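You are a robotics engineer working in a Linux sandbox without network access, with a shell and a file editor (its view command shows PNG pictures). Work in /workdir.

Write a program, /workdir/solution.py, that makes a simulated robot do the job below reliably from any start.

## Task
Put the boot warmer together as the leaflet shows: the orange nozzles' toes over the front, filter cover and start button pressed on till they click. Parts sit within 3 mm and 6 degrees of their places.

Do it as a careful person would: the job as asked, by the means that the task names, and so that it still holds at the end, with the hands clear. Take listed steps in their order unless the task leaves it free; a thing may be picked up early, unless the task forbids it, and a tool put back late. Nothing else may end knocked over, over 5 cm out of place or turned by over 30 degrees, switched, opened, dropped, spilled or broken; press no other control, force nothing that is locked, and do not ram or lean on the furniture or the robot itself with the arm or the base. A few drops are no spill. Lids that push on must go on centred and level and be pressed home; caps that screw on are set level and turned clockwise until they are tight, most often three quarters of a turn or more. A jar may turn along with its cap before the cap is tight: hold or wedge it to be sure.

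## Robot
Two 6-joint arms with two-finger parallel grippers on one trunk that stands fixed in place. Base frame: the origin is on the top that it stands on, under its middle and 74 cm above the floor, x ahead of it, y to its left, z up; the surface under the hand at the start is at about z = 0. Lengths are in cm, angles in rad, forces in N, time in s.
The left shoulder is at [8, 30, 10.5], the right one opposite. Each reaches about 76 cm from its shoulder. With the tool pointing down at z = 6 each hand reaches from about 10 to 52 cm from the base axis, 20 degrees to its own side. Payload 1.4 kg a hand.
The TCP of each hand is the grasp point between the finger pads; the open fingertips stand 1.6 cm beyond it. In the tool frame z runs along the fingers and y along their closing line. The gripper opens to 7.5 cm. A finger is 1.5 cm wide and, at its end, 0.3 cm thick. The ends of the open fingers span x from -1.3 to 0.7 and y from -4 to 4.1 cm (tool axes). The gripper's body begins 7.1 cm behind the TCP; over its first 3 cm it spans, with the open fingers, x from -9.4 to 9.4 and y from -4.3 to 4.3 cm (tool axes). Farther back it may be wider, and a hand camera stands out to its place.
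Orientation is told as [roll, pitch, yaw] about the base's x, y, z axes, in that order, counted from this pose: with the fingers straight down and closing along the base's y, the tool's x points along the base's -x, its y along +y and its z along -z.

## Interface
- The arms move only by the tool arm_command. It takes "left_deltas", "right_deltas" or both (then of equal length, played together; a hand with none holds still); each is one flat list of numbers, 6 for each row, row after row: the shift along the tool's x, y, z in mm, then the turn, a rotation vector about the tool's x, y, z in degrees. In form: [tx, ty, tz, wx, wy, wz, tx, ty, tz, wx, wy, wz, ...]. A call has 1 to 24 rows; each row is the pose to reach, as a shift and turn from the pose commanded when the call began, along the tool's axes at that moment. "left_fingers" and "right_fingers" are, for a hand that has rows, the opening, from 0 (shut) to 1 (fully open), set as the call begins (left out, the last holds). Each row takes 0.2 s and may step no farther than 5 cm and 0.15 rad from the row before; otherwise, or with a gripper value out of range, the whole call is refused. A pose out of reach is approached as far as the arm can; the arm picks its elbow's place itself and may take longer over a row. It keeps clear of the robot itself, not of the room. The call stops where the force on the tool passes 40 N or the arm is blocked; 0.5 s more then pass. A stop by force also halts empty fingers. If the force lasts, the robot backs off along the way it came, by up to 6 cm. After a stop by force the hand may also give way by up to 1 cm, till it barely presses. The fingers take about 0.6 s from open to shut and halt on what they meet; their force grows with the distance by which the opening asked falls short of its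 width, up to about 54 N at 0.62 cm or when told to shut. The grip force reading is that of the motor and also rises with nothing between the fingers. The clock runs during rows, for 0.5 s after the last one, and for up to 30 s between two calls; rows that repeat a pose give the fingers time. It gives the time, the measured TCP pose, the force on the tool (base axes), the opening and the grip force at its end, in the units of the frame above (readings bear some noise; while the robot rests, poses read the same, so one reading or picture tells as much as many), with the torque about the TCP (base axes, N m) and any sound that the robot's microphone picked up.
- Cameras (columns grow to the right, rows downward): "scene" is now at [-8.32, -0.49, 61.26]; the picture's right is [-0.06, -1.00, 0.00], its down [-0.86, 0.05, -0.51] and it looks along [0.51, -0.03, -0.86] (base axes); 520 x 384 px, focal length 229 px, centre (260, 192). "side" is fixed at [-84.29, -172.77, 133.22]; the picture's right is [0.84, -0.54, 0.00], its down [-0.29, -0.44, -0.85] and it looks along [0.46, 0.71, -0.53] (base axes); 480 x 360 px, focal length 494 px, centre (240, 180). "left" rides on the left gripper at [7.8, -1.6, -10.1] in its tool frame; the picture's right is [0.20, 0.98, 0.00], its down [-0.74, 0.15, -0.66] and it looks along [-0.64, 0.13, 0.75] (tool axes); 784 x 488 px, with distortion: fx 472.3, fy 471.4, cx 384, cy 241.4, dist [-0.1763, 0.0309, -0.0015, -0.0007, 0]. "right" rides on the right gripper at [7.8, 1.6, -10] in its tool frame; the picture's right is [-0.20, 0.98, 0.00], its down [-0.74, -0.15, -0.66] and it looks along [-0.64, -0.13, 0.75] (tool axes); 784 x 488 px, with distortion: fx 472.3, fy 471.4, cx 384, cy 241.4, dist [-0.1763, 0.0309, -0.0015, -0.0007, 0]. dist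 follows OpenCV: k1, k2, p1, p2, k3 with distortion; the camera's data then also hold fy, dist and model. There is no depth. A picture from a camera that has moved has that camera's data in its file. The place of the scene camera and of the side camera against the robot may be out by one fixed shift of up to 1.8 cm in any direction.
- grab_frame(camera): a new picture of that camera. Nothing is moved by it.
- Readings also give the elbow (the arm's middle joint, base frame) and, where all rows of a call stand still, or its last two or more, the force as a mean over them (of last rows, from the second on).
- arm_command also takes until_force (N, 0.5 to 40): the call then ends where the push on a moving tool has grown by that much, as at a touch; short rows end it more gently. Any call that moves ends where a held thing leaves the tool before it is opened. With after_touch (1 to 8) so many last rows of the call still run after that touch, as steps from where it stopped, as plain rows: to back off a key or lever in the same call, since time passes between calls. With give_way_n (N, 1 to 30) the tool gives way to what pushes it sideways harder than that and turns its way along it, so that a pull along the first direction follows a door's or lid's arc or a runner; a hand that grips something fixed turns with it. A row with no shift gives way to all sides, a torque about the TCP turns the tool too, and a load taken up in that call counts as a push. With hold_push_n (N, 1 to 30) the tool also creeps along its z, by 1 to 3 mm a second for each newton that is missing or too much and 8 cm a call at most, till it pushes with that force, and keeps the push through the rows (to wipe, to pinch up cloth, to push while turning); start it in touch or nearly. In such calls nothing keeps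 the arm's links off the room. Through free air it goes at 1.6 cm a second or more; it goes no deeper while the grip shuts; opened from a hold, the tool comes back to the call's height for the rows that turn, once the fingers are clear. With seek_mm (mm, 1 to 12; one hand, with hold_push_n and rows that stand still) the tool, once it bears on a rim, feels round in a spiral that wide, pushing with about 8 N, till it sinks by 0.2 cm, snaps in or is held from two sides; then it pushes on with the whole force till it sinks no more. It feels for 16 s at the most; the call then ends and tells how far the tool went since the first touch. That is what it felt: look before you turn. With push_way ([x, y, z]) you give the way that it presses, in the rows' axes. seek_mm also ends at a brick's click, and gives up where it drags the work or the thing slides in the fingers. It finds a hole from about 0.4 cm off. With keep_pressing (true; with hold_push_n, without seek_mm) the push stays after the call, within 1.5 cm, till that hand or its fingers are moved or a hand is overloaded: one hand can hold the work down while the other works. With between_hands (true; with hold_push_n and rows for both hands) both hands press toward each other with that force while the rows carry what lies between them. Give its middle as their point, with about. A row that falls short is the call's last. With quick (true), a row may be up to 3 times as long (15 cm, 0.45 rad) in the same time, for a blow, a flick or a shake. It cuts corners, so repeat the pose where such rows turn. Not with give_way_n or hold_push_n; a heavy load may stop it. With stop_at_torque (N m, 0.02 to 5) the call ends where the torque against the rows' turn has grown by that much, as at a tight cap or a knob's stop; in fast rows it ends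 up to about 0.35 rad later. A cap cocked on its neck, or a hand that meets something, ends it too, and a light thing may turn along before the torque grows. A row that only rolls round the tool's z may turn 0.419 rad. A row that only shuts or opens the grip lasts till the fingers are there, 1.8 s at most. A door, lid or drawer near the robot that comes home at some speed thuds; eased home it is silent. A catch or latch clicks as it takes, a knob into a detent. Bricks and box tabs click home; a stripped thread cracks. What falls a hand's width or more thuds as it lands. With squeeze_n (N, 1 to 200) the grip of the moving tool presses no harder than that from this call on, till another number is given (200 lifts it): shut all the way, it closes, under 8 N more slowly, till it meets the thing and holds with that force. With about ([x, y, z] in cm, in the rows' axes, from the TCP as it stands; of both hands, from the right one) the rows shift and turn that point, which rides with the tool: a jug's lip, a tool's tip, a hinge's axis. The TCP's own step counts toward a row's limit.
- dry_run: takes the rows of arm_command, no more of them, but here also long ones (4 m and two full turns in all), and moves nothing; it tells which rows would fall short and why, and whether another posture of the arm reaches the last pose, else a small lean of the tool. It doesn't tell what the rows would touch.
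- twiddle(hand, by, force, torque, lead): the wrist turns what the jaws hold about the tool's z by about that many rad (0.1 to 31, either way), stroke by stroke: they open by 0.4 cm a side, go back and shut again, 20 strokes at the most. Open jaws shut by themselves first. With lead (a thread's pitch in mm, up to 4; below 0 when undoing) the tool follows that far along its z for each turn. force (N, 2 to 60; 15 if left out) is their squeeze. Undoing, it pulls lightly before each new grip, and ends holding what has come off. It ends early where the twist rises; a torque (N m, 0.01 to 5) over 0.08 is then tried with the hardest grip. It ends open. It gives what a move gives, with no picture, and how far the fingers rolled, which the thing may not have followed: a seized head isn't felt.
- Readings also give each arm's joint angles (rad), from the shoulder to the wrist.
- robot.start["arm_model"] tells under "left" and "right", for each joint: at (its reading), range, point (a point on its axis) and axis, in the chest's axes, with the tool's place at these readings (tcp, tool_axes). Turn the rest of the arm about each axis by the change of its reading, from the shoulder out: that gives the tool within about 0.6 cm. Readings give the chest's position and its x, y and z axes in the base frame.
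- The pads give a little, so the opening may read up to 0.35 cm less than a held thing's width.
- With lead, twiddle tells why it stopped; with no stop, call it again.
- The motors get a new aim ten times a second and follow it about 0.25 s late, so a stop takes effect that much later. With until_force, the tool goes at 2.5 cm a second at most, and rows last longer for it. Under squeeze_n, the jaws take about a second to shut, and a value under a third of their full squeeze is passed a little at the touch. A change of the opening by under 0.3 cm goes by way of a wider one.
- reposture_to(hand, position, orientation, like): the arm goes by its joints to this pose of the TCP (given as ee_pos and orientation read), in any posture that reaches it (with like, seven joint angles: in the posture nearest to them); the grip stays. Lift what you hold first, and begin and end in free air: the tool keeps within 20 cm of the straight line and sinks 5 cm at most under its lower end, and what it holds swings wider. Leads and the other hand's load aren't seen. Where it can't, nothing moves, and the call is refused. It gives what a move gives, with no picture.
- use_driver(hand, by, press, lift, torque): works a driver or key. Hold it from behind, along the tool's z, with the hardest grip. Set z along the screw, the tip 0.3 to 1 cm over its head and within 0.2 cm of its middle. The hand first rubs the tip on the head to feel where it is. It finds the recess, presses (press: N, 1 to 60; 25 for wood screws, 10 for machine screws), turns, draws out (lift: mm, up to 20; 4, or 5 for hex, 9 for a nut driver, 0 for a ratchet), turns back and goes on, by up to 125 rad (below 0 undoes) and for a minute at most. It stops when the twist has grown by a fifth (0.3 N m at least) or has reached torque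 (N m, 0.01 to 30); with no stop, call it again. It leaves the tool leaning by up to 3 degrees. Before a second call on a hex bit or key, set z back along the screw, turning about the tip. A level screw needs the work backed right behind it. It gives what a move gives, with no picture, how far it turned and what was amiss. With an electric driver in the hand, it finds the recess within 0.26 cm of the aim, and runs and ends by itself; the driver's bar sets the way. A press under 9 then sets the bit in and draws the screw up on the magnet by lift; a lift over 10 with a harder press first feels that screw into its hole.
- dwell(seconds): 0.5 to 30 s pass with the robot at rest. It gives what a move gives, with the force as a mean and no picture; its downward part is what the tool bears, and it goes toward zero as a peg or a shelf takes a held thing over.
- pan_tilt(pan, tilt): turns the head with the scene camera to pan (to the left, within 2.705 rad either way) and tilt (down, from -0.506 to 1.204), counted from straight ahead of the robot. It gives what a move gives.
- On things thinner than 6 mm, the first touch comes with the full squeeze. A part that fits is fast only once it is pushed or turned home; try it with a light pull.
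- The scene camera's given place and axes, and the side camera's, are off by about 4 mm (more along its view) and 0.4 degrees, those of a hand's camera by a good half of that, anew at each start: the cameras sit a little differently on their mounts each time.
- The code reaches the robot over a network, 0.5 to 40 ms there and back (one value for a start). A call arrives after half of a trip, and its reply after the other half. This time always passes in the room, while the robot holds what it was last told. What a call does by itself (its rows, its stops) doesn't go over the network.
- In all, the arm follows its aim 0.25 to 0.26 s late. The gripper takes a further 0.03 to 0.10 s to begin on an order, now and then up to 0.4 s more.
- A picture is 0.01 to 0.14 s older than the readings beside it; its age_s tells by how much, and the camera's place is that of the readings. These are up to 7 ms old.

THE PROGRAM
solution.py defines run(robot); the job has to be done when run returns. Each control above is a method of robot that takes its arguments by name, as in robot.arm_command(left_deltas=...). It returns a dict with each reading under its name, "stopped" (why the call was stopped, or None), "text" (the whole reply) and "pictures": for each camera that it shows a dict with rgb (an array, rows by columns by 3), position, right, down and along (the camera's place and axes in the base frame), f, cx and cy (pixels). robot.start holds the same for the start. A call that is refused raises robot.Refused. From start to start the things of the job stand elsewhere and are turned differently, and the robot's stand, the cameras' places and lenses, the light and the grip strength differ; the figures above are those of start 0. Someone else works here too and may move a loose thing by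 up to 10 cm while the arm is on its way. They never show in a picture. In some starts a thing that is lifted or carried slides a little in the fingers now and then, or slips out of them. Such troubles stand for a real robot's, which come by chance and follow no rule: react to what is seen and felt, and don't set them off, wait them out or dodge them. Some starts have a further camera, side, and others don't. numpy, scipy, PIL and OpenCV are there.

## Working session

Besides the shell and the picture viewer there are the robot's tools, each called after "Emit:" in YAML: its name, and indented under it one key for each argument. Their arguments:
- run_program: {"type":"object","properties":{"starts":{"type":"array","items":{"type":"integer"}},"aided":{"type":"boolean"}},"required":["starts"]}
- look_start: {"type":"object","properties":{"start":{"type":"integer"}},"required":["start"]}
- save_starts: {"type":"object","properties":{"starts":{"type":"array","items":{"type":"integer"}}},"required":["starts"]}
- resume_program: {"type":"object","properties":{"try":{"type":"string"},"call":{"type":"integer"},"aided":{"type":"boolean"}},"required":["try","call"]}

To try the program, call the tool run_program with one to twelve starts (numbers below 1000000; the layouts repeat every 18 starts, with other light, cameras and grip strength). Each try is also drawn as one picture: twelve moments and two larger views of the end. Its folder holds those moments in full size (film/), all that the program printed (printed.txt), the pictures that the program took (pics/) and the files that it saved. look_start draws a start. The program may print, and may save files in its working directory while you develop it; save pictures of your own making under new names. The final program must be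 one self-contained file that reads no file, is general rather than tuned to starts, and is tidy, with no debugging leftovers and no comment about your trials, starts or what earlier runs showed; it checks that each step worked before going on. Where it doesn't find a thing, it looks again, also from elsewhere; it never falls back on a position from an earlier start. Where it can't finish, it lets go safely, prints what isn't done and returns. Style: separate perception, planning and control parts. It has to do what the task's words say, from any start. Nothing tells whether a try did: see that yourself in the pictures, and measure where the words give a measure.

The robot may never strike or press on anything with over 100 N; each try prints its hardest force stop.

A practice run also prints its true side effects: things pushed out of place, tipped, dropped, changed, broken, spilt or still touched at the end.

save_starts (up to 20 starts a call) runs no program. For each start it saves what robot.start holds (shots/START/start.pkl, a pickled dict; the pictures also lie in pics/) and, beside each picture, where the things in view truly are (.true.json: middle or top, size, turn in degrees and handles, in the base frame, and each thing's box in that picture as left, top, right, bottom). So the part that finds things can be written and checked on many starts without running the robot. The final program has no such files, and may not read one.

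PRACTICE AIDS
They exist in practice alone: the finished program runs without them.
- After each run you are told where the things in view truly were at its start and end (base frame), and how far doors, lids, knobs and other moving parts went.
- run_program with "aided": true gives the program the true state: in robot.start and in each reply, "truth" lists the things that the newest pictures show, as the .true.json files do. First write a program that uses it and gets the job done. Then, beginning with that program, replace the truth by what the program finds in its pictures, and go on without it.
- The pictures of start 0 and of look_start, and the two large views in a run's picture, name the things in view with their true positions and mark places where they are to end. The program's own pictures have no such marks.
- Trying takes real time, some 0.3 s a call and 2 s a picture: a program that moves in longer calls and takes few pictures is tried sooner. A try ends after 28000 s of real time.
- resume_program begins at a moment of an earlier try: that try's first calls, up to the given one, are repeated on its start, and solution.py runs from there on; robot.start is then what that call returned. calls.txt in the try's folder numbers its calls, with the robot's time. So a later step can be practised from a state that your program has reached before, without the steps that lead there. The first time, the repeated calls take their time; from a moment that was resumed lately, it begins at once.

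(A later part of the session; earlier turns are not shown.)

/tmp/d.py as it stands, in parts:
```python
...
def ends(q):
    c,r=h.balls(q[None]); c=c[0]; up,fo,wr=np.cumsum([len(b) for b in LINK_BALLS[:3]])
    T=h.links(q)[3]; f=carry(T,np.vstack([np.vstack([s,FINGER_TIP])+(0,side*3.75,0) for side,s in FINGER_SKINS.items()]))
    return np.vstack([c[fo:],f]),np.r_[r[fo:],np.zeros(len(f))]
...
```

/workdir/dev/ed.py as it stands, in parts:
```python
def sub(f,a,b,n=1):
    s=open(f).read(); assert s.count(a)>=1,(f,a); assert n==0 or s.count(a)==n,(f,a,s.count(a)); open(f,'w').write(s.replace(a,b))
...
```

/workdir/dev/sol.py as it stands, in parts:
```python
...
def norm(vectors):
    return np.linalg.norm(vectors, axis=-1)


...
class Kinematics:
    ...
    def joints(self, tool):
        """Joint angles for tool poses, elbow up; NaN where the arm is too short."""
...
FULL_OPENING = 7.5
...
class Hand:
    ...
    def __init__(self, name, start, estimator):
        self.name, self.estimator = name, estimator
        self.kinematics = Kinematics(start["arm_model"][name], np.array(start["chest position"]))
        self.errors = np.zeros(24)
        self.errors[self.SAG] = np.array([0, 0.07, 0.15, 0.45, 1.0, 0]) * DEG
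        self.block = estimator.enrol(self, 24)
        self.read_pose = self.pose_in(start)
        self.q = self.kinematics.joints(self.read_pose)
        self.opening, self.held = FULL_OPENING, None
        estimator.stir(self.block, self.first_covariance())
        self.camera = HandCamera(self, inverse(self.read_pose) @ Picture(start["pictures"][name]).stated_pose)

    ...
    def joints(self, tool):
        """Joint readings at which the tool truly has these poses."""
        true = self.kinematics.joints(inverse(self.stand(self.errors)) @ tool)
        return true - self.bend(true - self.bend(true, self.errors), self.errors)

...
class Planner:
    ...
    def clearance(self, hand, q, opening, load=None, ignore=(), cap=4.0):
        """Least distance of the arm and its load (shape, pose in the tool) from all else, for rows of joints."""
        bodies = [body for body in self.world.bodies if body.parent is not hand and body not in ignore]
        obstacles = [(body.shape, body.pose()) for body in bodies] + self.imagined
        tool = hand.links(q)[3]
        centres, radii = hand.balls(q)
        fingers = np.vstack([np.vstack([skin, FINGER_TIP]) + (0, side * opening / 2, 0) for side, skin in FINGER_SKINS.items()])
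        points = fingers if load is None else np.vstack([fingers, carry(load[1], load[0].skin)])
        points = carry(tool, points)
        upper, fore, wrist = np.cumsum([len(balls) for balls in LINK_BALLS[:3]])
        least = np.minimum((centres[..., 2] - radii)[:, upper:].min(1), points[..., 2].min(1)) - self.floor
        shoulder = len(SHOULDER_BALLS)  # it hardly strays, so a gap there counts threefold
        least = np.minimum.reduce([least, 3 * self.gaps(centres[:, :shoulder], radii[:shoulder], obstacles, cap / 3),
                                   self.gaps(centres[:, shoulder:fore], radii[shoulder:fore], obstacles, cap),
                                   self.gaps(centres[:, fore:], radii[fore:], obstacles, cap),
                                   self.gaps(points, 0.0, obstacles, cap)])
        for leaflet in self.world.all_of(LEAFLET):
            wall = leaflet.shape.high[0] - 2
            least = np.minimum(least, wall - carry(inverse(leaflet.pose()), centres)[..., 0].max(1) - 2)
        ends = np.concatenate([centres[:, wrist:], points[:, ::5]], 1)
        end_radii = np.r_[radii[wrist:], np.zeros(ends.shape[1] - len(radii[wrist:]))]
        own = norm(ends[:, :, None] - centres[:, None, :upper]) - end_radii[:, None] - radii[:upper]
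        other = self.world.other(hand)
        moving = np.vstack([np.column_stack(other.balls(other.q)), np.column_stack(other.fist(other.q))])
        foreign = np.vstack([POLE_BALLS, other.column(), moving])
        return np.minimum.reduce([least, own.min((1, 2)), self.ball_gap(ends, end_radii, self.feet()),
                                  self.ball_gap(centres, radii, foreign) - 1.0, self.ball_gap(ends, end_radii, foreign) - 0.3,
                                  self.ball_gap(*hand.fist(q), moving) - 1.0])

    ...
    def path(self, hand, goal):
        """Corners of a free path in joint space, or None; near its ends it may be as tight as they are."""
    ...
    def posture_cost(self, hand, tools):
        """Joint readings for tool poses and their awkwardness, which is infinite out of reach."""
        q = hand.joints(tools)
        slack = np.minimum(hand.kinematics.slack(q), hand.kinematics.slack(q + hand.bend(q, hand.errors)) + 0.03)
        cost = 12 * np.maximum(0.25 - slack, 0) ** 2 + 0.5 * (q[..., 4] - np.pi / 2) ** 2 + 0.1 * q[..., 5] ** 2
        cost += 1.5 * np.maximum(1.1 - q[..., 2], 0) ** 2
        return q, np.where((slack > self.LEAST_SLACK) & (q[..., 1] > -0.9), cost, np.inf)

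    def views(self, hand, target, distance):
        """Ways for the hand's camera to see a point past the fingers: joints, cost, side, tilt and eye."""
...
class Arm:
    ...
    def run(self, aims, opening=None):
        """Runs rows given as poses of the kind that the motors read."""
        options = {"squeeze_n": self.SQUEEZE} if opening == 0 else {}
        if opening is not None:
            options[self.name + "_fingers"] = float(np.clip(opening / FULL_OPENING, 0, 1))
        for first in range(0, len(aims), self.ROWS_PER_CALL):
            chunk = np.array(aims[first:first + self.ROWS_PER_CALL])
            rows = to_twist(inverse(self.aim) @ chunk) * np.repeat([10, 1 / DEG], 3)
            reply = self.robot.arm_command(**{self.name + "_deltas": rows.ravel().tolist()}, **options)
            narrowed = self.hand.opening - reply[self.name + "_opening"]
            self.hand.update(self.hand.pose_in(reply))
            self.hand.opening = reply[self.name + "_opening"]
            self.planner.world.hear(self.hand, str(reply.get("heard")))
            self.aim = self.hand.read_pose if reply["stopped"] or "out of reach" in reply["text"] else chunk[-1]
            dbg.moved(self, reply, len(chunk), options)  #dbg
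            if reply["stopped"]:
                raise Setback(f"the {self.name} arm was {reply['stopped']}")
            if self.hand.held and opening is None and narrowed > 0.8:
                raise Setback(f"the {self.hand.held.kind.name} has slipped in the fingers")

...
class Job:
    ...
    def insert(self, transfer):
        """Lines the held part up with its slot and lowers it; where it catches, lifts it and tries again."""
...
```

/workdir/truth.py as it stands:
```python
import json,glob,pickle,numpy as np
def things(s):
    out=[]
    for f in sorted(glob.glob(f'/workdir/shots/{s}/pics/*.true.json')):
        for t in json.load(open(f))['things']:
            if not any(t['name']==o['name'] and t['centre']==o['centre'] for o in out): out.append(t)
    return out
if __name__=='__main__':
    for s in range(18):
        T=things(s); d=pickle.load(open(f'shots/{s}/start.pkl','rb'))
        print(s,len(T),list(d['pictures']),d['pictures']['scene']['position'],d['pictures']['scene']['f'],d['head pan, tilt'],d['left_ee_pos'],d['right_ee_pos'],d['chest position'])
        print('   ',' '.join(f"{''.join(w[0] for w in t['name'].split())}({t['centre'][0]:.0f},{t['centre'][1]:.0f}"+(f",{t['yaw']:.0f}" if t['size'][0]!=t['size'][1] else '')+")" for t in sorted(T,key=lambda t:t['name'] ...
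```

```bash
cd /workdir; sed -n 421,800p src/30_perception.py; cat build.py; cat dev/ed.py
```

```text
    def in_view(self, points, screens):
        pixels = self.picture.project(points)
        shown = self.picture.contains(pixels) & (points[:, 2] < self.robot_depth[self.picture.cells(pixels)])
        way = unit(points.mean(0))
        cone = np.arccos(np.clip(unit(points) @ way, -1, 1)).max()
        for shape, eye, margin in screens:
            centre = carry(inverse(eye), shape.middle)
            width = np.arcsin((shape.radius + 1) / norm(centre)) if shape.radius + 1 < norm(centre) else np.pi
            if shown.any() and np.arccos(np.clip(unit(centre) @ way, -1, 1)) < cone + width:
                shown[shown] = ~shape.hides(eye[:3, 3], carry(eye, points[shown]), margin)
        return shown

    def shows(self, points):
        """Which points of the room are in view."""
        return self.in_view(carry(inverse(self.camera.pose()), points), self.screens(None))

    def outline(self, shape, placed, screens):
        """Indices of a shape's edge samples that are in view, and their share of its whole outline."""
        eye = inverse(placed)[:3, 3]
        samples = shape.outline(eye, finest=2.6 * norm(eye - shape.middle) / self.picture.focal[0])
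        if len(samples) == 0:
            return samples, 0.0
        if shape is BASE.shape:
            screens = screens + [(body.shape, inverse(placed @ body.local), -0.1) for body in self.world.on_base()]
        shown = self.in_view(carry(placed, shape.points[samples]), screens)
        return samples[shown], shown.mean()

    def trace(self, shape, placed, samples):
        return self.picture.trace(carry(placed, shape.points[samples]), shape.steps[samples] @ placed[:3, :3].T)

    def pixel_rates(self, shape, placed, samples, normals):
        """How far the samples move along their normals with a twist of the shape."""
        points = shape.points[samples]
        moved = self.picture.project(carry(placed, points + 1e-3 * np.eye(4, 3)[:, None]))
        rates = ((moved[:3] - moved[3]) * normals).sum(-1).T / 1e-3
        return np.c_[rates, np.cross(points, rates)]

    def explore(self, shape, placed, samples, covariance, blur):
        """Cross-entropy search for the twist that lays the outline on edges."""
        _, normals, lengths = self.trace(shape, placed, samples)
        chosen = self.random.choice(len(samples), min(len(samples), 220), replace=False, p=lengths / lengths.sum())
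        points, normals = shape.points[samples[chosen]], normals[chosen]
        covariance = covariance + 1e-9 * np.eye(6)
        prior, mean, scatter = np.linalg.inv(covariance), np.zeros(6), covariance
        for step in [b for b in (8.0, 5.0, 3.0) if b < blur] + [2.0, 1.2]:
            twists = self.random.multivariate_normal(mean, scatter, 1500 if blur > 8 else 600, method="eigh")
            twists[0] = mean
            pixels = self.picture.project(carry(placed @ from_twist(twists), points))
            scores = self.picture.edginess(pixels, normals, step).mean(1) - 0.003 * (twists @ prior * twists).sum(1)
            best = twists[np.argsort(-scores)[:len(twists) // 22]]
            mean, scatter = best[:len(best) // 3].mean(0), 1.2 * np.cov(best.T) + 1e-4 * covariance
        return mean

    def fit(self, shape, expected, covariance, screens):
        """Fits a shape, expected at a pose in the camera's frame, to the edges; None if it is out of view."""
        placed = expected
        samples, shown = self.outline(shape, placed, screens)
        if len(samples) < 12:
            return None
        rates = self.pixel_rates(shape, placed, samples, self.trace(shape, placed, samples)[1])
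        doubt = np.sqrt(np.percentile((rates @ covariance * rates).sum(1), 80))
        if doubt > 1.8:
            placed = expected @ from_twist(self.explore(shape, placed, samples, covariance, doubt))
        for number, sigma in enumerate((2.5, 2.0, 1.5, 1.2, 1.2)):
            if number in (0, 2):
                samples, shown = self.outline(shape, placed, screens)
                if len(samples) < 12:
                    return None
            pixels, normals, lengths = self.trace(shape, placed, samples)
            offsets, contrast = self.picture.nearest_edges(pixels, normals, shape.shade[samples], sigma)
            lengths = np.minimum(lengths / 8, 1)
            weights = edge_weight(offsets, contrast, sigma) * lengths / 1.2 ** 2
            rates = self.pixel_rates(shape, placed, samples, normals)
            information, pull = rates.T @ (rates * weights[:, None]), rates.T @ (offsets * weights)
            twist = to_twist(inverse(expected) @ placed)
            step = np.linalg.solve(np.eye(6) + covariance @ information, covariance @ pull - twist)
            placed, pull = placed @ from_twist(step), pull - information @ step
        on_edge = contrast ** 4 / (contrast ** 4 + 0.014 ** 4) / (1 + (offsets / 1.1) ** 4)
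        return Match(placed, information, pull, float(on_edge @ lengths / lengths.sum()), shown)

    def likeness(self, colour, pixels, fallen=False):
        """How well these pixels suit a colour given against the table's, from 0 to 1; what lies catches more light."""
        if self.colours is None:
            logs = np.log(cv2.GaussianBlur(self.picture.rgb, (0, 0), 0.8) + 8)
            colours = np.dstack([logs[..., 0] - logs[..., 1], logs[..., 2] - logs[..., 1], logs.mean(2)])
            self.colours = colours - self.table_colour(colours)
        scatter = np.array([0.09, 0.09, 0.36 + 0.14 * fallen]) + np.array([0.2, 0.2, 0.25]) * norm(np.array(colour[:2]))
        offsets = self.colours[self.picture.cells(pixels)] - colour - 0.2 * fallen * UP
        return np.exp(-0.5 * norm(offsets / scatter) ** 2)

    def table_colour(self, colours):
        points = carry(inverse(self.camera.pose()), box(np.arange(5, 52), np.arange(-45, 46), [0]))
        shown = self.in_view(points, self.screens(None))
        seen = colours[self.picture.cells(self.picture.project(points[shown]))] if shown.sum() > 30 else colours.reshape(-1, 3)
        low, high = np.percentile(seen[:, 2], (50, 90))
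        return np.median(seen[(seen[:, 2] >= low) & (seen[:, 2] <= high)], 0)

    def colour_match(self, kind, placed, screens):
        """How well the colour within the outline suits a kind; None if too little of it is in view."""
        shape = kind.shape
        inner = carry(placed, shape.middle + 0.7 * (shape.skin - shape.middle))
        shown, fallen = self.in_view(inner, screens), lean_of(self.camera.pose() @ placed) > 0.5
        return self.likeness(kind.colour, self.picture.project(inner[shown]), fallen).mean() if shown.mean() > 0.25 else None

    def coarseness(self, placed):
        """Size of a pixel at a pose in the camera's frame."""
        return norm(placed[:3, 3]) / self.picture.focal[0]

    def on_table(self, kind, placed, screens):
        """Whether what surrounds a thing at this pose in the room has the table's colour."""
        x, y, _ = carry(placed, kind.shape.middle)
        around = carry(inverse(self.camera.pose()), ring(kind.shape.radius + 1.5, 0, x, y))
        shown = self.in_view(around, screens)
        return shown.sum() < 8 or np.percentile(self.likeness((0, 0, -0.2), self.picture.project(around[shown])), 70) > 0.3

    @staticmethod
    def grid_step(kind):
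        return float(np.clip(kind.shape.radius / 7, 0.5, 1.3))

    def guesses(self, kind, rest, xs, ys, count):
        """The likeliest poses of a kind resting in that way on a part of the table."""
        shape, view = kind.shape, inverse(self.camera.pose())
        step = self.grid_step(kind)
        spots = box(np.arange(*xs, step), np.arange(*ys, step), [0])
        middles = carry(view, spots + carry(rest, shape.middle))
        around = self.picture.project(middles[:, None] + 0.3 * shape.radius * ring(1, 0, corners=6) @ view[:3, :3].T)
        colour = self.likeness(kind.colour, around, lean_of(rest) > 0.5).mean(1)
        keep = np.nonzero(self.in_view(middles, self.screens(None)) & (colour > 0.12))[0]
        upright_round = kind.symmetry == 0 and abs(rest[2, 2]) > 0.99
        yaws = np.arange(0, 2 * np.pi / max(kind.symmetry * (rest[2, 2] > 0.99), 1), 1.3 * step / shape.radius)
        yaws = np.zeros(1) if upright_round else yaws
        keep = keep[np.argsort(-colour[keep])[:60000 // len(yaws)]]
        if len(keep) == 0:
            return []
        blur = float(np.clip(np.round(0.4 * step * self.picture.focal[0] / np.median(middles[keep, 2])), 1.2, 8.0))
        poses = pose(position=spots[keep])[:, None] @ turn("z", yaws) @ rest
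        scores = np.array([self.template_scores(shape, view @ poses[:, i], blur) for i in range(len(yaws))]).T
        scores += 0.15 * colour[keep, None]
        guesses = []
        while len(guesses) < count and scores.max() > 0:
            spot, yaw = np.unravel_index(np.argmax(scores), scores.shape)
            guesses.append(poses[spot, yaw])
            near = norm(spots[keep] - spots[keep[spot]]) < max(1.5, 0.25 * shape.radius)
            scores[np.ix_(near, np.cos(yaws - yaws[yaw]) > 0.7)] = 0
        return guesses

    def template_scores(self, shape, poses, blur):
        ways = unit(inverse(poses)[:, :3, 3] - shape.middle)
        sectors = np.round(np.c_[np.arctan2(ways[:, 1], ways[:, 0]), np.arcsin(ways[:, 2])] / (10 * DEG)).astype(int)
        codes = sectors[:, 0] * 100 + sectors[:, 1]
        _, first, which = np.unique(codes, return_index=True, return_inverse=True)
        samples = np.array([shape.template(*sectors[i]) for i in first])[which]
        axes = np.swapaxes(poses[:, :3, :3], 1, 2)
        pixels, normals, _ = self.picture.trace(shape.points[samples] @ axes + poses[:, None, :3, 3], shape.steps[samples] @ axes)
        return self.picture.edginess(pixels, normals, blur).mean(1)

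    def detect(self, kind, rests, xs, ys, count):
        """Candidates for a kind on a part of the table, the best first: (merit, pose in the room, match)."""
        found, eye, screens, step = [], self.camera.pose(), self.screens(None), self.grid_step(kind)
        slack = spreads(step * np.array([0.8, 0.8, 0.24]), (0.4, 0.4, 75 * step / kind.shape.radius))
        for rest in rests:
            for guess in self.guesses(kind, rest, xs, ys, count):
                match = self.fit(kind.shape, inverse(eye) @ guess, reframe(slack, pose(guess[:3, :3].T)), screens)
                colour = self.colour_match(kind, match.pose, screens) if match else None
                if colour is not None and self.on_table(kind, guess, screens):
                    by_shape = np.clip(1 - 2.2 * self.coarseness(match.pose), 0.45, 0.8)
                    merit = match.support * min(1, by_shape + colour) * min(1, 0.3 + match.shown)
                    moved = eye @ match.pose @ inverse(guess)
                    level = turn("z", yaw_of(moved)) @ guess
                    level[:2, 3] = (eye @ match.pose)[:2, 3]
                    found.append((merit, level, match))
                    dbg.candidate(kind, level, match, colour, merit)  #dbg
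        return sorted(found, key=lambda candidate: -candidate[0])


class World:
    """What is known of the room: the arms, the cameras and the things."""

    TABLE = (-3, 66), (-72, 72)
    GOOD_SUPPORT, FAIR_SUPPORT, POOR_SUPPORT = 0.72, 0.55, 0.42
    GOOD_MERIT, FAIR_MERIT = 0.68, 0.45

    def __init__(self, start):
        self.estimator = Filter()
        self.hands = [Hand(name, start, self.estimator) for name in ("left", "right")]
        self.scene_camera = SceneCamera(self.estimator)
        self.plates = [Plate(hand) for hand in self.hands]
        self.bodies = []

    def other(self, hand):
        return self.hands[1 - self.hands.index(hand)]

    def all_of(self, kind):
        return [body for body in self.bodies if body.kind is kind]

    @property
    def base(self):
        return self.all_of(BASE)[0]

    def on_base(self):
        return [body for body in self.bodies if isinstance(body.parent, Body)]

    def adrift(self, kind):
        """The things of a kind that are lost, and neither held nor taken to be on their seats."""
        return [body for body in self.all_of(kind) if body.lost and not body.seated and body.parent not in self.hands]

    def missing(self):
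        """The kinds of which not all are accounted for."""
        return [kind for kind in KINDS if len(self.all_of(kind)) - len(self.adrift(kind)) < kind.count]

    def sight(self, camera, data):
        picture = Picture(data)
        camera.take(picture)
        return Sight(picture, camera, self)

    def match(self, sight, thing, extra=0.0):
        covariance = self.estimator.uncertainty(thing, sight.camera) + extra + self.floor(sight, thing)
        return sight.fit(thing.shape, inverse(sight.camera.pose()) @ thing.pose(), covariance, sight.screens(thing))

    def floor(self, sight, thing):
        """What a picture cannot tell of a thing's pose, however clear its edges."""
        eye = inverse(thing.pose()) @ sight.camera.pose()
        ray = thing.shape.middle - eye[:3, 3]
        floor = spreads(0.01 + 0.15 * norm(ray) / sight.picture.focal[0], 0.1)
        floor[:3, :3] += np.outer(ray, ray) * (0.012 / thing.shape.radius) ** 2
        return floor

    def fuse(self, sight, thing, match):
        self.estimator.fuse(thing, sight.camera, match, self.floor(sight, thing))

    def refresh(self, sight, subject=None):
        """Refines all that a picture shows, the biggest first; tells whether it shows the subject."""
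        eye = sight.camera.pose()[:3, 3]
        bodies = sorted((body for body in self.bodies if body.kind is not LEAFLET),
                        key=lambda body: -body.shape.radius / norm(body.middle() - eye))
        if sight.camera is not self.scene_camera and not self.bears_out(sight, bodies):
            dbg.log("DOUBT", sight.camera.name)  #dbg
            sight.camera.parent.doubt()
        seen = [body for body in bodies if self.track(sight, body, body is subject)]
        self.drop_doubles()
        return subject in seen and not subject.lost

    def drop_doubles(self):
        """Where two bodies have been fitted to one thing, one that lies loose is in truth elsewhere."""
        for first, second in itertools.permutations(self.bodies, 2):
            if first.kind is second.kind and second.parent is None and not first.lost:
                second.lost |= norm(first.middle() - second.middle()) < 2.5

    def bears_out(self, sight, bodies):
        """Whether a picture agrees with the things on the table; if not, its camera is not where it seems."""
        votes = []
        for body in bodies:
            match = self.match(sight, body) if body.parent is None and not body.lost else None
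            if match and match.shown > 0.4:
                votes.append(match.support > 0.65)
            if votes.count(True) == 2 or votes.count(False) == 2:
                break
        return votes.count(False) < 2

    def track(self, sight, body, closely):
        """Refines a body's pose and tells whether it was seen; it may have moved a little, or be lost."""
        match, slack = self.match(sight, body), None
        if match is None or isinstance(body.parent, Body) and body.parent.lost:
            return False
        clear_view = match.shown > (0.15 if closely else 0.4)
        if clear_view and (closely or not body.seated):
            match, slack = self.rematch(sight, body, match, (0.9, 0.7) if closely else (0.75, 0.6))
        dbg.tracked(sight, body, match, slack)  #dbg
        if match.support < (self.GOOD_SUPPORT if body.lost else self.FAIR_SUPPORT):
            body.lost |= clear_view and (closely or match.support < self.POOR_SUPPORT)
            return False
        if body.lost and not clear_view:
            return False
        if slack is not None:
            body.loosen(slack)
            body.seated = False
        at_rest = body.parent is None and slack is None and not body.lost and body.kind is not BASE
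        if not (at_rest and sight.camera is self.scene_camera):  # the same view would only repeat its errors
            self.fuse(sight, body, match)
        body.lost = False
        return True

    def rematch(self, sight, body, match, enough):
        """A clearly better match, near or farther off, with the slack that it takes; else the given one."""
        taken, expected = None, carry(match.pose, body.shape.skin)
        for slack, support in zip((body.slack(), 9 * body.slack()), enough):
            other = self.match(sight, body, slack) if match.support < support else None
            if other is None or other.support < max(match.support + 0.08, 0.65) or other.shown < 0.6 * match.shown:
                continue
            colour = sight.colour_match(body.kind, other.pose, sight.screens(body))
            aside = norm(np.cross(unit(expected), carry(other.pose, body.shape.skin))).max()
            if aside > 0.35 if body.seated else colour is None or colour > 0.08 or body.parent is not None:
                match, taken = other, slack
        return match, taken

    def hear(self, hand, sound):
        """A snap latches the part that is nearest to the hand, and a pop undoes that."""
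        parts = self.all_of(BUTTON) + self.all_of(COVER)
        for word in re.findall("snap|click|pop", sound) if parts else []:
            min(parts, key=lambda part: norm(part.middle() - hand.pose()[:3, 3])).latched = word != "pop"

    def see_robot(self, sight):
        """Learns how a camera sits from the parts of the robot that it sees."""
        for part in self.plates if sight.camera is self.scene_camera else sight.camera.parent.fingers():
            match = self.match(sight, part)
            dbg.tracked(sight, part, match)  #dbg
            if match and match.support > self.FAIR_SUPPORT:
                self.estimator.fuse(part, sight.camera, match, spreads(0.06, 0.6))

    def overlaps(self, kind, placed):
        """Whether a thing at this pose would stand in another, in the robot or behind the leaflet."""
        skin, middle = carry(placed, kind.shape.skin), carry(placed, kind.shape.middle)
        balls = np.vstack([POLE_BALLS[:1]] + [hand.column() for hand in self.hands])
        if (norm(skin[:, None] - balls[:, :3]) < balls[:, 3] - 2).any():
            return True
        for leaflet in self.all_of(LEAFLET):
            x, y, z = carry(inverse(leaflet.pose()), skin).T
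            if ((x > 0.5 + z) & (np.abs(y) < leaflet.shape.high[1])).any():
                return True
        inner = (skin + middle) / 2
        return any(body.shape.box_distance(carry(inverse(body.pose()), inner)).min() < 0
                   for body in self.bodies if body.located and body.kind is not LEAFLET)

    def discover(self, sight, caution=0.45):
        """Looks through a picture for what is missing, and returns the doubtful finds.

        What was seen before may have fallen over. The coarser a find's pixels, the more caution asks of it.
        """
        for kinds in ([BASE], [LEAFLET, PAN], KINDS[3:], KINDS[2:]):
            candidates = []
            for kind in filter(kinds.__contains__, self.missing()):
                rests = kind.rests() if self.adrift(kind) else kind.rests()[:1]
                candidates += [(kind, *found) for found in sight.detect(kind, rests, *self.TABLE, 4 + 3 * kind.count)]
            for kind, merit, placed, match in sorted(candidates, key=lambda candidate: -candidate[1]):
                coarseness = sight.coarseness(match.pose) * min(1, 6 / kind.shape.radius)
                if merit > self.GOOD_MERIT + caution * coarseness and kind in self.missing() and not self.overlaps(kind, placed):
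                    self.adopt(sight, kind, placed, match)
        return [(merit, carry(placed, kind.shape.middle)) for kind, merit, placed, _ in candidates
                if merit > self.FAIR_MERIT and kind in self.missing() and not self.overlaps(kind, placed)]

    def adopt(self, sight, kind, placed, match):
        if self.adrift(kind):
            body = min(self.adrift(kind), key=lambda body: norm(body.middle() - placed[:3, 3]))
        else:
            body = Body(kind, self.estimator)
            self.bodies.append(body)
        body.set_down(placed, 3.0, 10)
        self.fuse(sight, body, match)
        doubt = sight.coarseness(match.pose) + 2 * (1 - match.support * match.shown)
        body.loosen(body.sliding(doubt, 20 * doubt / kind.shape.radius))


class SearchMap:
    """Where on the table the missing things are likeliest to be."""

    def __init__(self, world, overview):
        self.spots = box(np.arange(0, 64, 2.5), np.arange(-66, 67, 2.5), [1.5])
        self.chance = np.where(overview.shows(self.spots), 0.1, 1.0)
        for body in world.bodies:
            local = carry(inverse(body.pose()), self.spots)
            if body in world.adrift(body.kind):
                self.chance += 3 * self.around(body.middle(), 9)
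            elif body.kind is LEAFLET:
                self.chance[(local[:, 0] > 0) & (np.abs(local[:, 1]) < body.shape.high[1])] = 0

    def around(self, point, radius):
        return np.exp(-0.5 * (norm((self.spots - point)[:, :2]) / radius) ** 2)

    def note(self, finds):
        """Raises the chances at doubtful finds."""
        for merit, point in finds:
            self.chance = np.maximum(self.chance, 60 * merit ** 3 * self.around(point, 2.5))

    def best_spot(self):
        spot = self.spots[np.argmax(np.exp(-0.5 * (cdist(self.spots, self.spots) / 7) ** 2) @ self.chance)]
        self.chance[norm(self.spots - spot) < 9] *= 0.2
        return spot

    def rule_out(self, sight):
        self.chance[sight.shows(self.spots) & (norm(self.spots - sight.camera.pose()[:3, 3]) < 50)] *= 0.1
import glob,sys
final='final' in sys.argv
out=''
for f in sorted(glob.glob('/workdir/src/*.py')):
    out+=''.join(l for l in open(f) if not(final and l.rstrip().endswith('#dbg')))
open('/workdir/dev/sol.py','w').write(out)
if len(sys.argv)>1: open('/workdir/solution.py','w').write(out)
def sub(f,a,b,n=1):
    s=open(f).read(); assert s.count(a)>=1,(f,a); assert n==0 or s.count(a)==n,(f,a,s.count(a)); open(f,'w').write(s.replace(a,b))
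def cut(f,a,b,new):
    s=open(f).read(); i=s.index(a); j=s.index(b,i) if b else len(s); open(f,'w').write(s[:i]+new+s[j:])
G,M,P,L,C,J=['/workdir/src/'+n+'.py' for n in('10_geometry','20_models','30_perception','40_planning','50_control','60_job')]
```

```bash
cd /workdir/dev; cat > /tmp/e1.py <<'EOF'
from ed import *
sub(L,"""        own = norm(ends[:, :, None] - centres[:, None, :upper]) - end_radii[:, None] - radii[:upper]
""","""        own = norm(ends[:, :, None] - centres[:, None, :upper]) - np.maximum(end_radii, 1.5)[:, None] - radii[:upper]
""")
sub(L,"""        cost += 1.5 * np.maximum(1.1 - q[..., 2], 0) ** 2
""","""        cost += 1.5 * np.maximum(1.1 - q[..., 2], 0) ** 2
        for barred in hand.barred:
            cost += 4 * np.exp(-(norm(q - barred) / 0.2) ** 2)
""")
sub(P,"""        self.opening, self.held = FULL_OPENING, None
""","""        self.opening, self.held = FULL_OPENING, None
        self.barred = []  # joint readings that the robot would not take
""")
sub(C,"""            self.aim = self.hand.read_pose if reply["stopped"] or "out of reach" in reply["text"] else chunk[-1]
""","""            short = "out of reach" in reply["text"]
            self.aim = self.hand.read_pose if short or reply["stopped"] else chunk[-1]
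            if short and norm(chunk[-1, :3, 3] - self.aim[:3, 3]) > 1.0:
                self.hand.barred.append(np.nan_to_num(self.hand.kinematics.joints(chunk[-1])))
""")
EOF
python3 /tmp/e1.py; cd ..; cat dev/dbg.py; cat dev/sm.py; ls runs
```

```text
import numpy as np, cv2, pickle, time, os
from scipy.spatial.transform import Rotation as Rot
LOG=[None]; CAND=[]; TRACK=[]; ST=dict(n=0,calls=0,truth=None,t0=time.time(),job=None,data=None)
np.set_printoptions(suppress=True,linewidth=200)
SAVE=os.environ.get('NOSAVE') is None
def log(*a):
    if LOG[0] is None: LOG[0]=open('log.txt','w')
    print(*a,file=LOG[0],flush=True)
def start(job): ST['job']=job
def candidate(kind,level,match,colour,merit): CAND.append((kind.name,level,match.support,match.shown,colour,merit))
def name(b): return b.kind.name.split()[0 if b.kind.name.split()[0] not in('filter','start','drip') else 1][:5] if hasattr(b,'kind') else 'fing'
def tracked(sight,body,match,moved=None):
    if match: TRACK.append(f'{name(body)}:{match.support:.2f}/{match.shown:.1f}'+('*' if moved is not None else '')+('?' if getattr(body,'lost',0) else ''))
SEEN={}
def found(job):
    W=job.world; new=[b for b in W.bodies if not b.lost and SEEN.get(id(b),True)]
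    for b in W.bodies: SEEN[id(b)]=b.lost
    if new or W.missing(): log('FOUND',*[f"{name(b)}{np.round(b.middle(),1)}t{np.degrees(np.arccos(np.clip(b.pose()[2,2],-1,1))):.0f}" for b in new],'MISSING',[k.name for k in W.missing()])
def frame(reply): ST['truth']=reply.get('truth'); ST['calls']+=1; ST['data']=reply['pictures']
def tw(T): return np.r_[T[:3,3],np.degrees(Rot.from_matrix(T[:3,:3]).as_rotvec())]
def moved(arm,r,n,opt):
    ST['calls']+=1; h=arm.name; H=arm.hand
    ex={k:v for k,v in r.items() if not k.startswith(('left','right','chest','head')) and k not in('text','pictures','truth','time','stopped')}
    d=H.read_pose[:3,3]-arm.aim[:3,3]; a=np.degrees(Rot.from_matrix(H.read_pose[:3,:3]@arm.aim[:3,:3].T).as_rotvec())
    log(f"#{ST['calls']} {r['time']:.0f} {h[0]} n{n}",np.round(H.pose()[:3,3],2),'lag',np.round(d,2),np.round(a,1),'F',np.round(r[h+'_wrist_force']).astype(int),f"o{r[h+'_opening']} g{r[h+'_grip_force']:.0f}",{k.split('_')[-1]:(round(v,2) if isinstance(v,float) else v) for k,v in opt.items()} or '',r['stopped'] or '',ex or '')
    if r.get('truth'): ST['mtruth']=r['truth']
    with open('moves.pkl','ab') as f: pickle.dump(dict(h=h,aim=arm.aim,read=H.read_pose,r={k:v for k,v in r.items() if k!='pictures'},n=n,opt=opt,call=ST['calls']),f)
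def transfer(T):
    if T is None: log('TRANSFER none'); return
    log(f"TRANSFER {T.body.kind.name} {T.hand.name} at {np.round(T.body.pose()[:3,3],1)} -> {'slot' if T.slot else 'table'} {np.round(T.goal[:3,3],1)} lean {np.degrees(np.arccos(np.clip(T.goal[2,2],-1,1))):.0f} tilt {np.degrees(np.arctan2(np.hypot(*T.grasp.tool[:2,2]),-T.grasp.tool[2,2])):.0f} wide {T.grasp.wide:.1f} cost {T.cost:.1f} real {time.time()-ST['t0']:.0f}s")
NAME={'boot warmer base':'base','drip pan':'drip pan','long grey tube':'grey tube','short black tube':'black tube','orange boot nozzle':'orange nozzle','teal glove nozzle':'teal nozzle','air filter':'air filter','cedar cartridge':'cedar cartridge','filter cover':'filter cover','start button':'start button'}
def looked(job,sight):
    W=job.world; out=[]
    T=ST['truth']
    if isinstance(T,dict): T=T.get('things')
    for t in T or []:
        c=[b for b in W.bodies if b.kind.name==NAME.get(t['name'])]
        if c:
            b=min(c,key=lambda b:np.linalg.norm(b.middle()-t['centre'])); d=b.middle()-t['centre']
            if b.parent in W.hands or b.kind.name=='base' or np.linalg.norm(d)>1.5: out.append(f"{name(b)}{np.round(d,2)}t{t.get('tilt')}/{np.degrees(np.arccos(min(1,b.pose()[2,2]))):.1f}")
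    for b in W.bodies:
        if b.lost: SEEN[id(b)]=True; out.append('LOST:'+name(b))
    log(f"#{ST['calls']} LOOK {ST['n']} {sight.camera.name}",' '.join(TRACK),'| err' if out else '',*out); TRACK.clear()
    if SAVE:
        os.makedirs('ov',exist_ok=True); cv2.imwrite(f"ov/{ST['n']:03d}.jpg",overlay(sight,scale=2 if sight.camera.name=='scene' else 1.5),[1,85])
        with open('looks.pkl','ab') as f: pickle.dump(dict(n=ST['n'],call=ST['calls'],cam=sight.camera.name,eye=sight.camera.pose(),truth=T,bodies=[(b.kind.name,b.pose(),b.lost) for b in W.bodies],hands=[(h.q.copy(),h.errors.copy(),h.opening,h.pose(),h.camera.local) for h in W.hands]),f)
    ST['n']+=1
def overlay(sight,things=None,scale=2,gamma=0.7):
    pic=sight.picture; inv=np.linalg.inv
    im=cv2.resize(((pic.rgb[...,::-1]/255.)**gamma*255).astype('uint8'),None,fx=scale,fy=scale,interpolation=cv2.INTER_CUBIC)
    eye=sight.camera.pose()
    if things is None: things=[b for b in sight.world.bodies if not b.lost]+(sight.camera.parent.fingers() if sight.camera.name!='scene' else [])
    for b in things:
        P=inv(eye)@b.pose(); sm,_=sight.outline(b.shape,P,sight.screens(b))
        if len(sm)<2: continue
        u,n,L=sight.trace(b.shape,P,sm); o,c=pic.nearest_edges(u,n,b.shape.shade[sm],1.2)
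        for p,a,g in zip(u,o,c): cv2.circle(im,tuple(np.round((p*scale+(scale-1)/2)*4).astype(int)),4,(0,255,0) if g>0.014 and abs(a)<1.1 else (0,0,255),-1,cv2.LINE_AA,2)
    return im[::-1,::-1].copy() if pic.lens.any() else im

# ---- checkpoints and experiments
import io
G={}
def _names():
    d={k:v for k,v in G.items() if isinstance(v,type) or callable(v) and getattr(v,'__module__','')==G['__name__']}
    for k in G['KINDS']: d['kind:'+k.name]=k; d['shape:'+k.name]=k.shape
    return d
def checkpoint(job):
    ids={id(v):k for k,v in _names().items()}; ids[id(job.robot)]='robot'
    class P(pickle.Pickler):
        def persistent_id(self,o): return ids.get(id(o))
    os.makedirs('ck',exist_ok=True)
    with open(f"ck/{ST['calls']}.pkl",'wb') as f: P(f).dump(job)
    log('CHECKPOINT',ST['calls'])
def restore(path,robot):
    d=_names(); d['robot']=robot
    class U(pickle.Unpickler):
        def persistent_load(self,k): return d[k]
    ST['calls']=int(os.path.basename(path)[:-4]); job=U(open(path,'rb')).load(); ST['job']=job
    return job
def experiment(robot,g):
    G.update(g)
    if not os.path.exists('/workdir/dev/exp.py'): return False
    e=dict(g); exec(compile(open('/workdir/dev/exp.py').read(),'exp.py','exec'),e); e['experiment'](robot); return True
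import sys,re
for run in sys.argv[1:]:
    print('==',run); n=0
    for i,l in enumerate(open(run+'/log.txt')):
        l=re.sub(r' +',' ',l.strip()).replace('[ ','[')
        if l.startswith(('TRANSFER','SETBACK','misfit','FOUND')) or 'heard' in l or 'stopped' in l: print(i,l[:210] if 'heard' not in l else l[:8]+l[l.index('F ['):])
002_start7
003_start7
004_start7
005_start7
006_start7
007_start7
008_start12
009_start12
010_start12
011_start12
012_start19
012_start30
013_start100
013_start101
013_start103
013_start104
014_start7
015_start100
015_start104
015_start116
015_start124
016_start124
016_start126
016_start128
016_start129
016_start130
016_start131Traceback (most recent call last):
  File "/tmp/e1.py", line 1, in <module>
    from ed import *
ModuleNotFoundError: No module named 'ed'
```

```bash
cd /workdir/dev; PYTHONPATH=. python3 /tmp/e1.py; cd ..; python3 build.py dev; cat dev/t_plan.py | head -50; (time python3 dev/t_plan.py 6 16) 2>&1 | tail -40
```

```text
from t_det import *
LEAF={0:(55,-12),1:(55,10),2:(55,7),3:(55,3),4:(55,3),5:(56,-14),6:(54,-20),7:(56,7),8:(54,-4),9:(50,-15),10:(54,20),11:(56,-6),12:(55,16),13:(51,-6),14:(49,-7),15:(55,-11),16:(56,-25),17:(55,-9)}
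def park(h): return np.array([-0.45*h.kinematics.sense*(-1 if h.name=='left' else 1)*1,-0.6,1.8,0.5,np.pi/2,0])
def setup(s):
    d=pickle.load(open(f'../shots/{s}/start.pkl','rb')); W=World(d)
    for k,P in truth_poses(things(s))+[(LEAFLET,shift(*LEAF[s]))]:
        b=Body(k,W.estimator); W.bodies.append(b); b.set_down(P,.1,1)
    for h in W.hands: h.q=np.array([-0.45,-0.6,1.8,0.5,np.pi/2,0])
    return W
if __name__=='__main__':
  for s in map(int,sys.argv[1:]):
    W=setup(s); PL=Planner(W); out=[]; t0=time.time(); tp=0
    if len(W.bodies)<17: print('only',len(W.bodies))
    for step in leaflet_steps():
        slots=list(step)
        while slots:
            bodies=[b for b in W.bodies if b.parent is None and any(b.kind is sl.kind for sl in slots)]
            if not all(any(b.kind is sl.kind for b in bodies) for sl in slots): out.append('NOPART'); break
            slot=PL.hardest_slot(slots,bodies)
            T=PL.transfer([b for b in bodies if b.kind is slot.kind],slot,lambda *a:0)
            if T is None: out.append(f'FAIL-{slot.kind.name}'); slots.remove(slot); continue
            h=T.hand; t=time.time(); q0=h.q; h.opening=T.grasp.wide; flag=''
            p=PL.path(h,h.joints(T.pick_pose()@shift(z=-STANDOFF))); flag+='' if p else '!A'
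            h.q=h.joints(shift(z=LIFT)@T.pick_pose()); h.held=T.body; h.opening=T.grasp.width; T.body.attach(h,inverse(T.grasp.tool),np.eye(6))
            p=PL.path(h,h.joints(shift(z=(slot.depth+HOVER) if T.slot else LIFT)@T.goal@T.grasp.tool)); flag+='' if p else '!B'
            h.held=None; h.opening=T.grasp.loose; base=W.all_of(BASE)[0]
            if T.slot: T.body.attach(base,inverse(base.pose())@T.goal@shift(z=-slot.drop),np.eye(6)); slot.part=T.body; slots.remove(slot)
            else: T.body.set_down(T.goal,.1,1)
            h.q=h.joints(T.goal@T.grasp.tool@shift(z=-STANDOFF)); p=PL.path(h,q0); flag+='' if p else '!C'; h.q=q0; tp+=time.time()-t
            out.append(f"{slot.kind.name[:3]}{'' if T.slot else '>T'}:{h.name[0]}{np.degrees(np.arccos(-T.grasp.tool[2,2])):.0f}/{T.cost:.1f}{flag}")
    print(s,f'{time.time()-t0:.0f}s({tp:.0f})',' '.join(out),flush=True)
Traceback (most recent call last):
  File "/workdir/dev/t_plan.py", line 12, in <module>
    W=setup(s); PL=Planner(W); out=[]; t0=time.time(); tp=0
  File "/workdir/dev/t_plan.py", line 5, in setup
    d=pickle.load(open(f'../shots/{s}/start.pkl','rb')); W=World(d)
                  ~~~~^^^^^^^^^^^^^^^^^^^^^^^^^^^^^^^^
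FileNotFoundError: [Errno 2] No such file or directory: '../shots/6/start.pkl'

real	0m0.863s
user	0m0.643s
sys	0m0.117s
```

```bash
cd /workdir/dev; (python3 t_plan.py 0 1 2 3 4 5 6 7 8 > p0.txt 2>&1 & python3 t_plan.py 9 10 11 12 13 14 15 16 17 > p1.txt 2>&1; wait); cat p0.txt p1.txt
```

```text
0 42s(10) dri:r20/0.3 ced:r20/0.0 air:r20/0.0 fil:r20/0.2 sta:l10/0.3 gre:r20/0.0 gre:r20/0.0 gre:r20/0.1 gre:l30/0.1 tea:r20/0.2 tea:r40/0.2 bla:r30/0.5 bla:l40/0.5 ora:l45/1.8 ora>T:r10/4.1 ora:r40/0.9
1 57s(13) dri:l10/0.2 air:l20/0.0 ced:l20/0.9 fil>T:r10/3.0 fil:l10/0.0 sta:l10/0.0 gre:l20/0.0 gre:l20/0.0 gre:l20/0.0 gre:r30/0.1 tea:l30/0.1 tea:l20/0.2 bla:l30/0.2 bla:r40/0.5 ora>T:l0/3.6 ora:r50/0.5 ora>T:l30/4.5 ora:l40/0.9
2 40s(9) dri:r10/0.2 air:r20/0.0 ced:r10/0.0 fil:r20/0.2 sta:l10/0.0 gre:l20/0.0 gre:r20/0.0 gre:r20/0.0 gre:l20/0.1 tea:r30/0.1 tea:l20/0.1 bla:l30/0.1 bla:r30/0.1 ora:r50/1.2 ora>T:r20/4.0 ora:l40/0.9
3 57s(14) dri:l10/0.2 ced:r20/0.0 air:l20/0.0 fil>T:r10/3.1 fil:l20/0.1 sta:l10/0.0 gre:r20/0.0 gre:l20/0.0 gre:r20/0.0 gre:l10/0.5 tea:l30/0.1 tea:r40/0.3 bla:r30/0.1 bla:l30/0.2 ora>T:l0/3.6 ora:r40/0.3 ora>T:r0/4.3 ora:r40/0.4
4 37s(8) dri:l5/3.1 air:l10/0.0 ced:r30/0.1 fil>T:r0/3.3 fil:l10/0.2 sta:l20/0.0 gre:l20/0.0 gre:l20/0.1 gre:r40/0.2 gre:r30/0.1 tea:l30/0.1 tea:r40/0.2 bla:l30/0.1 bla:r40/0.2 ora:l40/0.9 ora:r50/0.9
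5 51s(12) dri:r30/1.8 ced:r30/0.4 air:r20/0.2 fil:r10/0.1 sta:r20/0.1 gre:r20/0.0 gre:r20/0.0 gre:r20/0.1 gre:l30/0.1 tea:r30/0.1 tea:l40/0.3 bla:l40/0.2 bla:r30/0.2 ora>T:r20/4.0 ora:l50/0.4 ora>T:r10/4.2 ora:r40/0.9
6 44s(10) dri:l10/0.2 ced:r10/0.6 air:r10/0.0 fil:r0/0.3 sta:l10/0.0 gre:l20/0.1 gre:r20/0.0 gre:r20/0.0 gre:l40/0.9 tea:l30/0.1 tea:l30/0.2 bla:l40/0.2 bla:r30/0.1 ora>T:r10/4.2 ora:r50/1.1 ora:l40/1.8
7 54s(12) dri:l20/0.3 air:l20/0.0 ced:r20/0.2 fil:r30/0.6 sta:l20/0.0 gre:l20/0.0 gre:l20/0.1 gre:r30/0.1 gre:l30/0.3 tea:l30/0.4 tea:r30/0.3 bla:l30/0.1 bla:r30/0.1 ora>T:r0/3.7 ora:l50/0.5 ora>T:l10/5.0 ora:r50/0.7
8 49s(11) dri:l10/0.2 air:r20/0.0 ced:r20/0.0 fil:r20/0.3 sta:l10/0.0 gre:l20/0.0 gre:l20/0.0 gre:r20/0.0 gre:l20/0.1 tea:l30/0.3 tea:l20/0.4 bla:l30/0.6 bla:r30/0.1 ora>T:r10/4.5 ora:r50/1.3 ora:l40/1.6
9 36s(9) dri:l30/0.6 air:r10/0.7 ced:r30/0.2 fil:r10/0.1 sta:l30/0.3 gre:r20/0.0 gre:r20/0.1 gre:r30/0.3 gre:l20/1.7 tea:r30/0.2 tea:r40/0.4 bla:r30/0.1 bla:l30/0.1 ora:r40/0.3 ora:l50/1.2
10 49s(11) dri:l0/0.6 air:r20/0.0 ced:r40/0.8 fil:r20/0.1 sta:l10/0.0 gre:l20/0.0 gre:l20/0.1 gre:l30/0.1 gre:r20/0.0 tea:l30/0.1 tea:r40/0.3 bla:l20/0.3 bla:r30/0.1 ora>T:r10/4.7 ora:l50/1.7 ora>T:l0/4.3 ora:l40/0.4
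11 39s(10) dri:r20/0.3 ced:r20/0.0 air:r20/0.1 fil:r10/0.4 sta:l20/0.5 gre:r20/0.0 gre:l30/0.1 gre:l20/0.1 gre:r30/0.3 tea:r40/0.2 tea:l30/0.1 bla:r30/0.1 bla:l30/0.1 ora:r50/0.9 ora>T:r0/4.5 ora:l50/0.7
12 42s(12) dri:l20/1.5 air:l20/0.0 ced:l10/0.1 fil:r50/0.4 sta:l10/0.0 gre:l20/0.0 gre:l20/0.1 gre:l20/0.1 gre:l40/0.4 tea:l20/0.1 tea:r50/0.4 bla:l30/0.1 bla:l30/1.2 ora:l40/0.3 ora>T:l10/3.7 ora:l50/0.6
13 69s(17) dri:l30/3.3 air:l20/0.1 ced:r10/0.0 fil:r10/0.1 sta:l20/0.3 gre:r20/0.0 gre:l20/0.0 gre:r20/0.1 gre:l20/0.0 tea:l40/0.3 tea:r30/0.7 bla:r50/0.6 bla>T:r0/3.6 bla:l30/0.1 ora>T:l0/4.1 ora:r40/1.0 ora>T:r10/3.7 ora:l50/0.7
14 58s(13) dri:l20/0.4 ced:r20/0.0 air:r20/2.6 fil:r10/0.3 sta:l10/0.0 gre:r20/0.0 gre:r20/0.1 gre:l20/0.0 gre:l20/0.1 tea:l30/0.2 tea:r20/1.0 bla:r20/0.3 bla:l30/0.1 ora>T:l10/4.4 ora:l60/1.4 ora>T:r30/3.9 ora:l40/0.5
15 54s(12) dri:l40/1.0 ced:r10/0.1 air:l50/0.5 fil:r10/0.1 sta:r30/0.2 gre:r20/0.0 gre:r20/0.0 gre:r20/0.1 gre:l40/0.2 tea:r30/0.1 tea:r30/1.2 bla:r30/0.1 bla:r30/0.4 ora>T:l0/3.5 ora:r40/0.2 ora>T:r10/4.4 ora:l60/1.3
16 53s(10) dri:r15/5.7 ced:r10/0.0 air:r10/0.0 sta:r40/1.3 fil:r20/0.2 gre:r20/0.0 gre:r40/0.2 gre:r60/0.8 FAIL-grey tube tea:r30/0.2 tea:r40/0.5 bla:r30/0.2 bla:r30/0.4 ora:r40/0.6 ora>T:l0/3.7 ora:r40/0.3
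17 56s(13) dri:r10/0.3 air:r20/0.0 ced:r10/0.0 fil:r10/0.1 sta:l20/0.1 gre:r20/0.0 gre:r20/0.0 gre:r20/0.0 gre:l30/0.2 tea:l50/0.4 tea:r40/0.6 bla:r30/0.2 bla:l40/0.3 ora>T:l10/3.8 ora:l50/0.6 ora>T:r10/4.1 ora:r40/0.9
```

```bash
cd /workdir; python3 dev/sm.py runs/016_start124 | grep -v misfit | sed -n 1,70p | cut -c1-190; python3 -c "
import sys; sys.path.insert(0,'.')
from truth import things
for t in things(16): print(t['name'],t.get('centre'),t.get('turn'))
"
```

```text
== runs/016_start124
8 FOUND base[39.2 -23.2 3.5]t0 pan[37.7 -3.1 0.8]t0 leafl[64.4 -24.7 12.5]t0 teal[37.1 12.7 3.4]t0 teal[36.7 -44. 3.4]t0 butto[36.3 19.6 0.8]t0 grey[49.2 -50.6 5.1]t0 cover[41.7 -59.3 1.9]t0
23 TRANSFER drip pan right at [37.8 -3.5 -0. ] -> slot [43.3 -23.3 5. ] lean 0 tilt 25 wide 6.7 cost 3.3 real 60s
51 FOUND cedar[25.4 -60.6 1.6]t0 black[11.6 -47.8 3.7]t0 MISSING []
52 TRANSFER cedar cartridge right at [25.4 -60.6 -0. ] -> slot [34. -19. 5.4] lean 0 tilt 10 wide 4.6 cost 0.0 real 98s
76 TRANSFER air filter right at [19.7 -45.7 -0. ] -> slot [33.7 -14.5 5.4] lean 0 tilt 10 wide 5.4 cost 0.0 real 129s
112 TRANSFER filter cover right at [41.5 -59.2 -0. ] -> slot [33.9 -16.7 5.3] lean 0 tilt 10 wide 7.5 cost 0.2 real 181s
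146 #132 236F [1 1 2] o0.0 g0 {'heard': 'snap'}
151 TRANSFER start button right at [36.3 19.3 -0. ] -> slot [34.8 -33.2 5.2] lean 0 tilt 40 wide 5.0 cost 1.3 real 237s
185 #167 297F [0 -1 13] o0.07 g0 {'heard': 'snap'}
191 TRANSFER grey tube right at [48.9 -50.5 0. ] -> slot [43. -19.5 5.4] lean 0 tilt 20 wide 6.2 cost 0.0 real 297s
215 TRANSFER grey tube right at [46. 7.6 0. ] -> slot [44. -33.9 5.4] lean 0 tilt 30 wide 6.2 cost 0.2 real 332s
239 TRANSFER grey tube right at [52.7 19. -0. ] -> slot [43.5 -26.7 5.4] lean 0 tilt 60 wide 6.2 cost 0.7 real 366s
265 TRANSFER grey tube right at [14.4 -33.5 0. ] -> slot [42.6 -12.3 5.4] lean 0 tilt 10 wide 6.2 cost 2.0 real 401s
271 SETBACK the right arm was held up
276 TRANSFER grey tube right at [14.4 -33.4 0. ] -> slot [42.5 -12.3 5.4] lean 0 tilt 10 wide 6.2 cost 4.0 real 416s
282 SETBACK the right arm was held up
286 TRANSFER grey tube right at [14.4 -33.4 0. ] -> slot [42.5 -12.3 5.4] lean 0 tilt 10 wide 6.2 cost 5.9 real 431s
292 SETBACK the right arm was held up
296 TRANSFER grey tube right at [14.4 -33.4 0. ] -> slot [42.5 -12.3 5.4] lean 0 tilt 10 wide 5.1 cost 7.7 real 460s
302 SETBACK the right arm was held up
307 TRANSFER grey tube right at [14.4 -33.4 0. ] -> slot [42.5 -12.4 5.4] lean 0 tilt 10 wide 5.1 cost 9.4 real 492s
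313 SETBACK the right arm was held up
318 TRANSFER grey tube right at [14.4 -33.4 0. ] -> slot [42.5 -12.4 5.4] lean 0 tilt 10 wide 5.1 cost 11.3 real 523s
324 SETBACK the right arm was held up
329 TRANSFER grey tube right at [14.4 -33.4 0. ] -> slot [42.5 -12.4 5.4] lean 0 tilt 10 wide 5.1 cost 13.0 real 550s
335 SETBACK the right arm was held up
340 TRANSFER grey tube right at [14.4 -33.4 0. ] -> slot [42.5 -12.4 5.4] lean 0 tilt 10 wide 5.1 cost 14.6 real 578s
346 SETBACK the right arm was held up
351 TRANSFER grey tube right at [14.4 -33.4 0. ] -> slot [42.5 -12.4 5.4] lean 0 tilt 10 wide 5.1 cost 16.4 real 611s
357 SETBACK the right arm was held up
362 TRANSFER grey tube right at [14.4 -33.4 0. ] -> slot [42.5 -12.4 5.4] lean 0 tilt 10 wide 6.2 cost 18.0 real 641s
389 TRANSFER teal nozzle right at [37.1 12.4 -0. ] -> slot [43.4 -26.7 13.9] lean 0 tilt 30 wide 6.2 cost 0.2 real 690s
412 TRANSFER teal nozzle right at [36.5 -44. -0. ] -> slot [43. -19.5 13.9] lean 0 tilt 30 wide 6.2 cost 0.6 real 721s
436 TRANSFER black tube right at [7.8 -9.6 -0. ] -> slot [43.9 -33.9 13.9] lean 0 tilt 30 wide 6.2 cost 0.2 real 755s
460 TRANSFER black tube right at [11.7 -47.4 0. ] -> slot [42.6 -12.4 13.9] lean 0 tilt 30 wide 6.2 cost 0.3 real 785s
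487 TRANSFER orange nozzle right at [30.4 -53.1 0. ] -> slot [43.9 -34. 19.4] lean 0 tilt 40 wide 5.7 cost 0.6 real 821s
513 TRANSFER orange nozzle left at [28.3 3.9 0. ] -> table [35.1 20.6 0. ] lean 0 tilt 0 wide 5.7 cost 3.6 real 852s
536 TRANSFER orange nozzle right at [35.6 21.2 0. ] -> slot [42.6 -12.4 19.4] lean 0 tilt 40 wide 5.7 cost 0.3 real 881s
boot warmer base [39.1, -23.1, 3.6] None
drip pan [37.8, -3.1, 0.8] None
long grey tube [46.0, 7.8, 5.2] None
long grey tube [52.7, 19.3, 5.2] None
long grey tube [48.8, -50.2, 5.2] None
long grey tube [14.4, -33.1, 5.2] None
short black tube [7.8, -9.3, 3.7] None
orange boot nozzle [28.9, 5.3, 3.2] None
teal glove nozzle [37.1, 12.7, 3.4] None
short black tube [11.7, -47.1, 3.7] None
orange boot nozzle [29.2, -53.1, 3.2] None
teal glove nozzle [36.6, -43.8, 3.4] None
air filter [19.8, -45.1, 1.6] None
cedar cartridge [25.2, -60.4, 1.6] None
filter cover [41.5, -58.9, 1.9] None
start button [36.3, 19.6, 0.9] None
```

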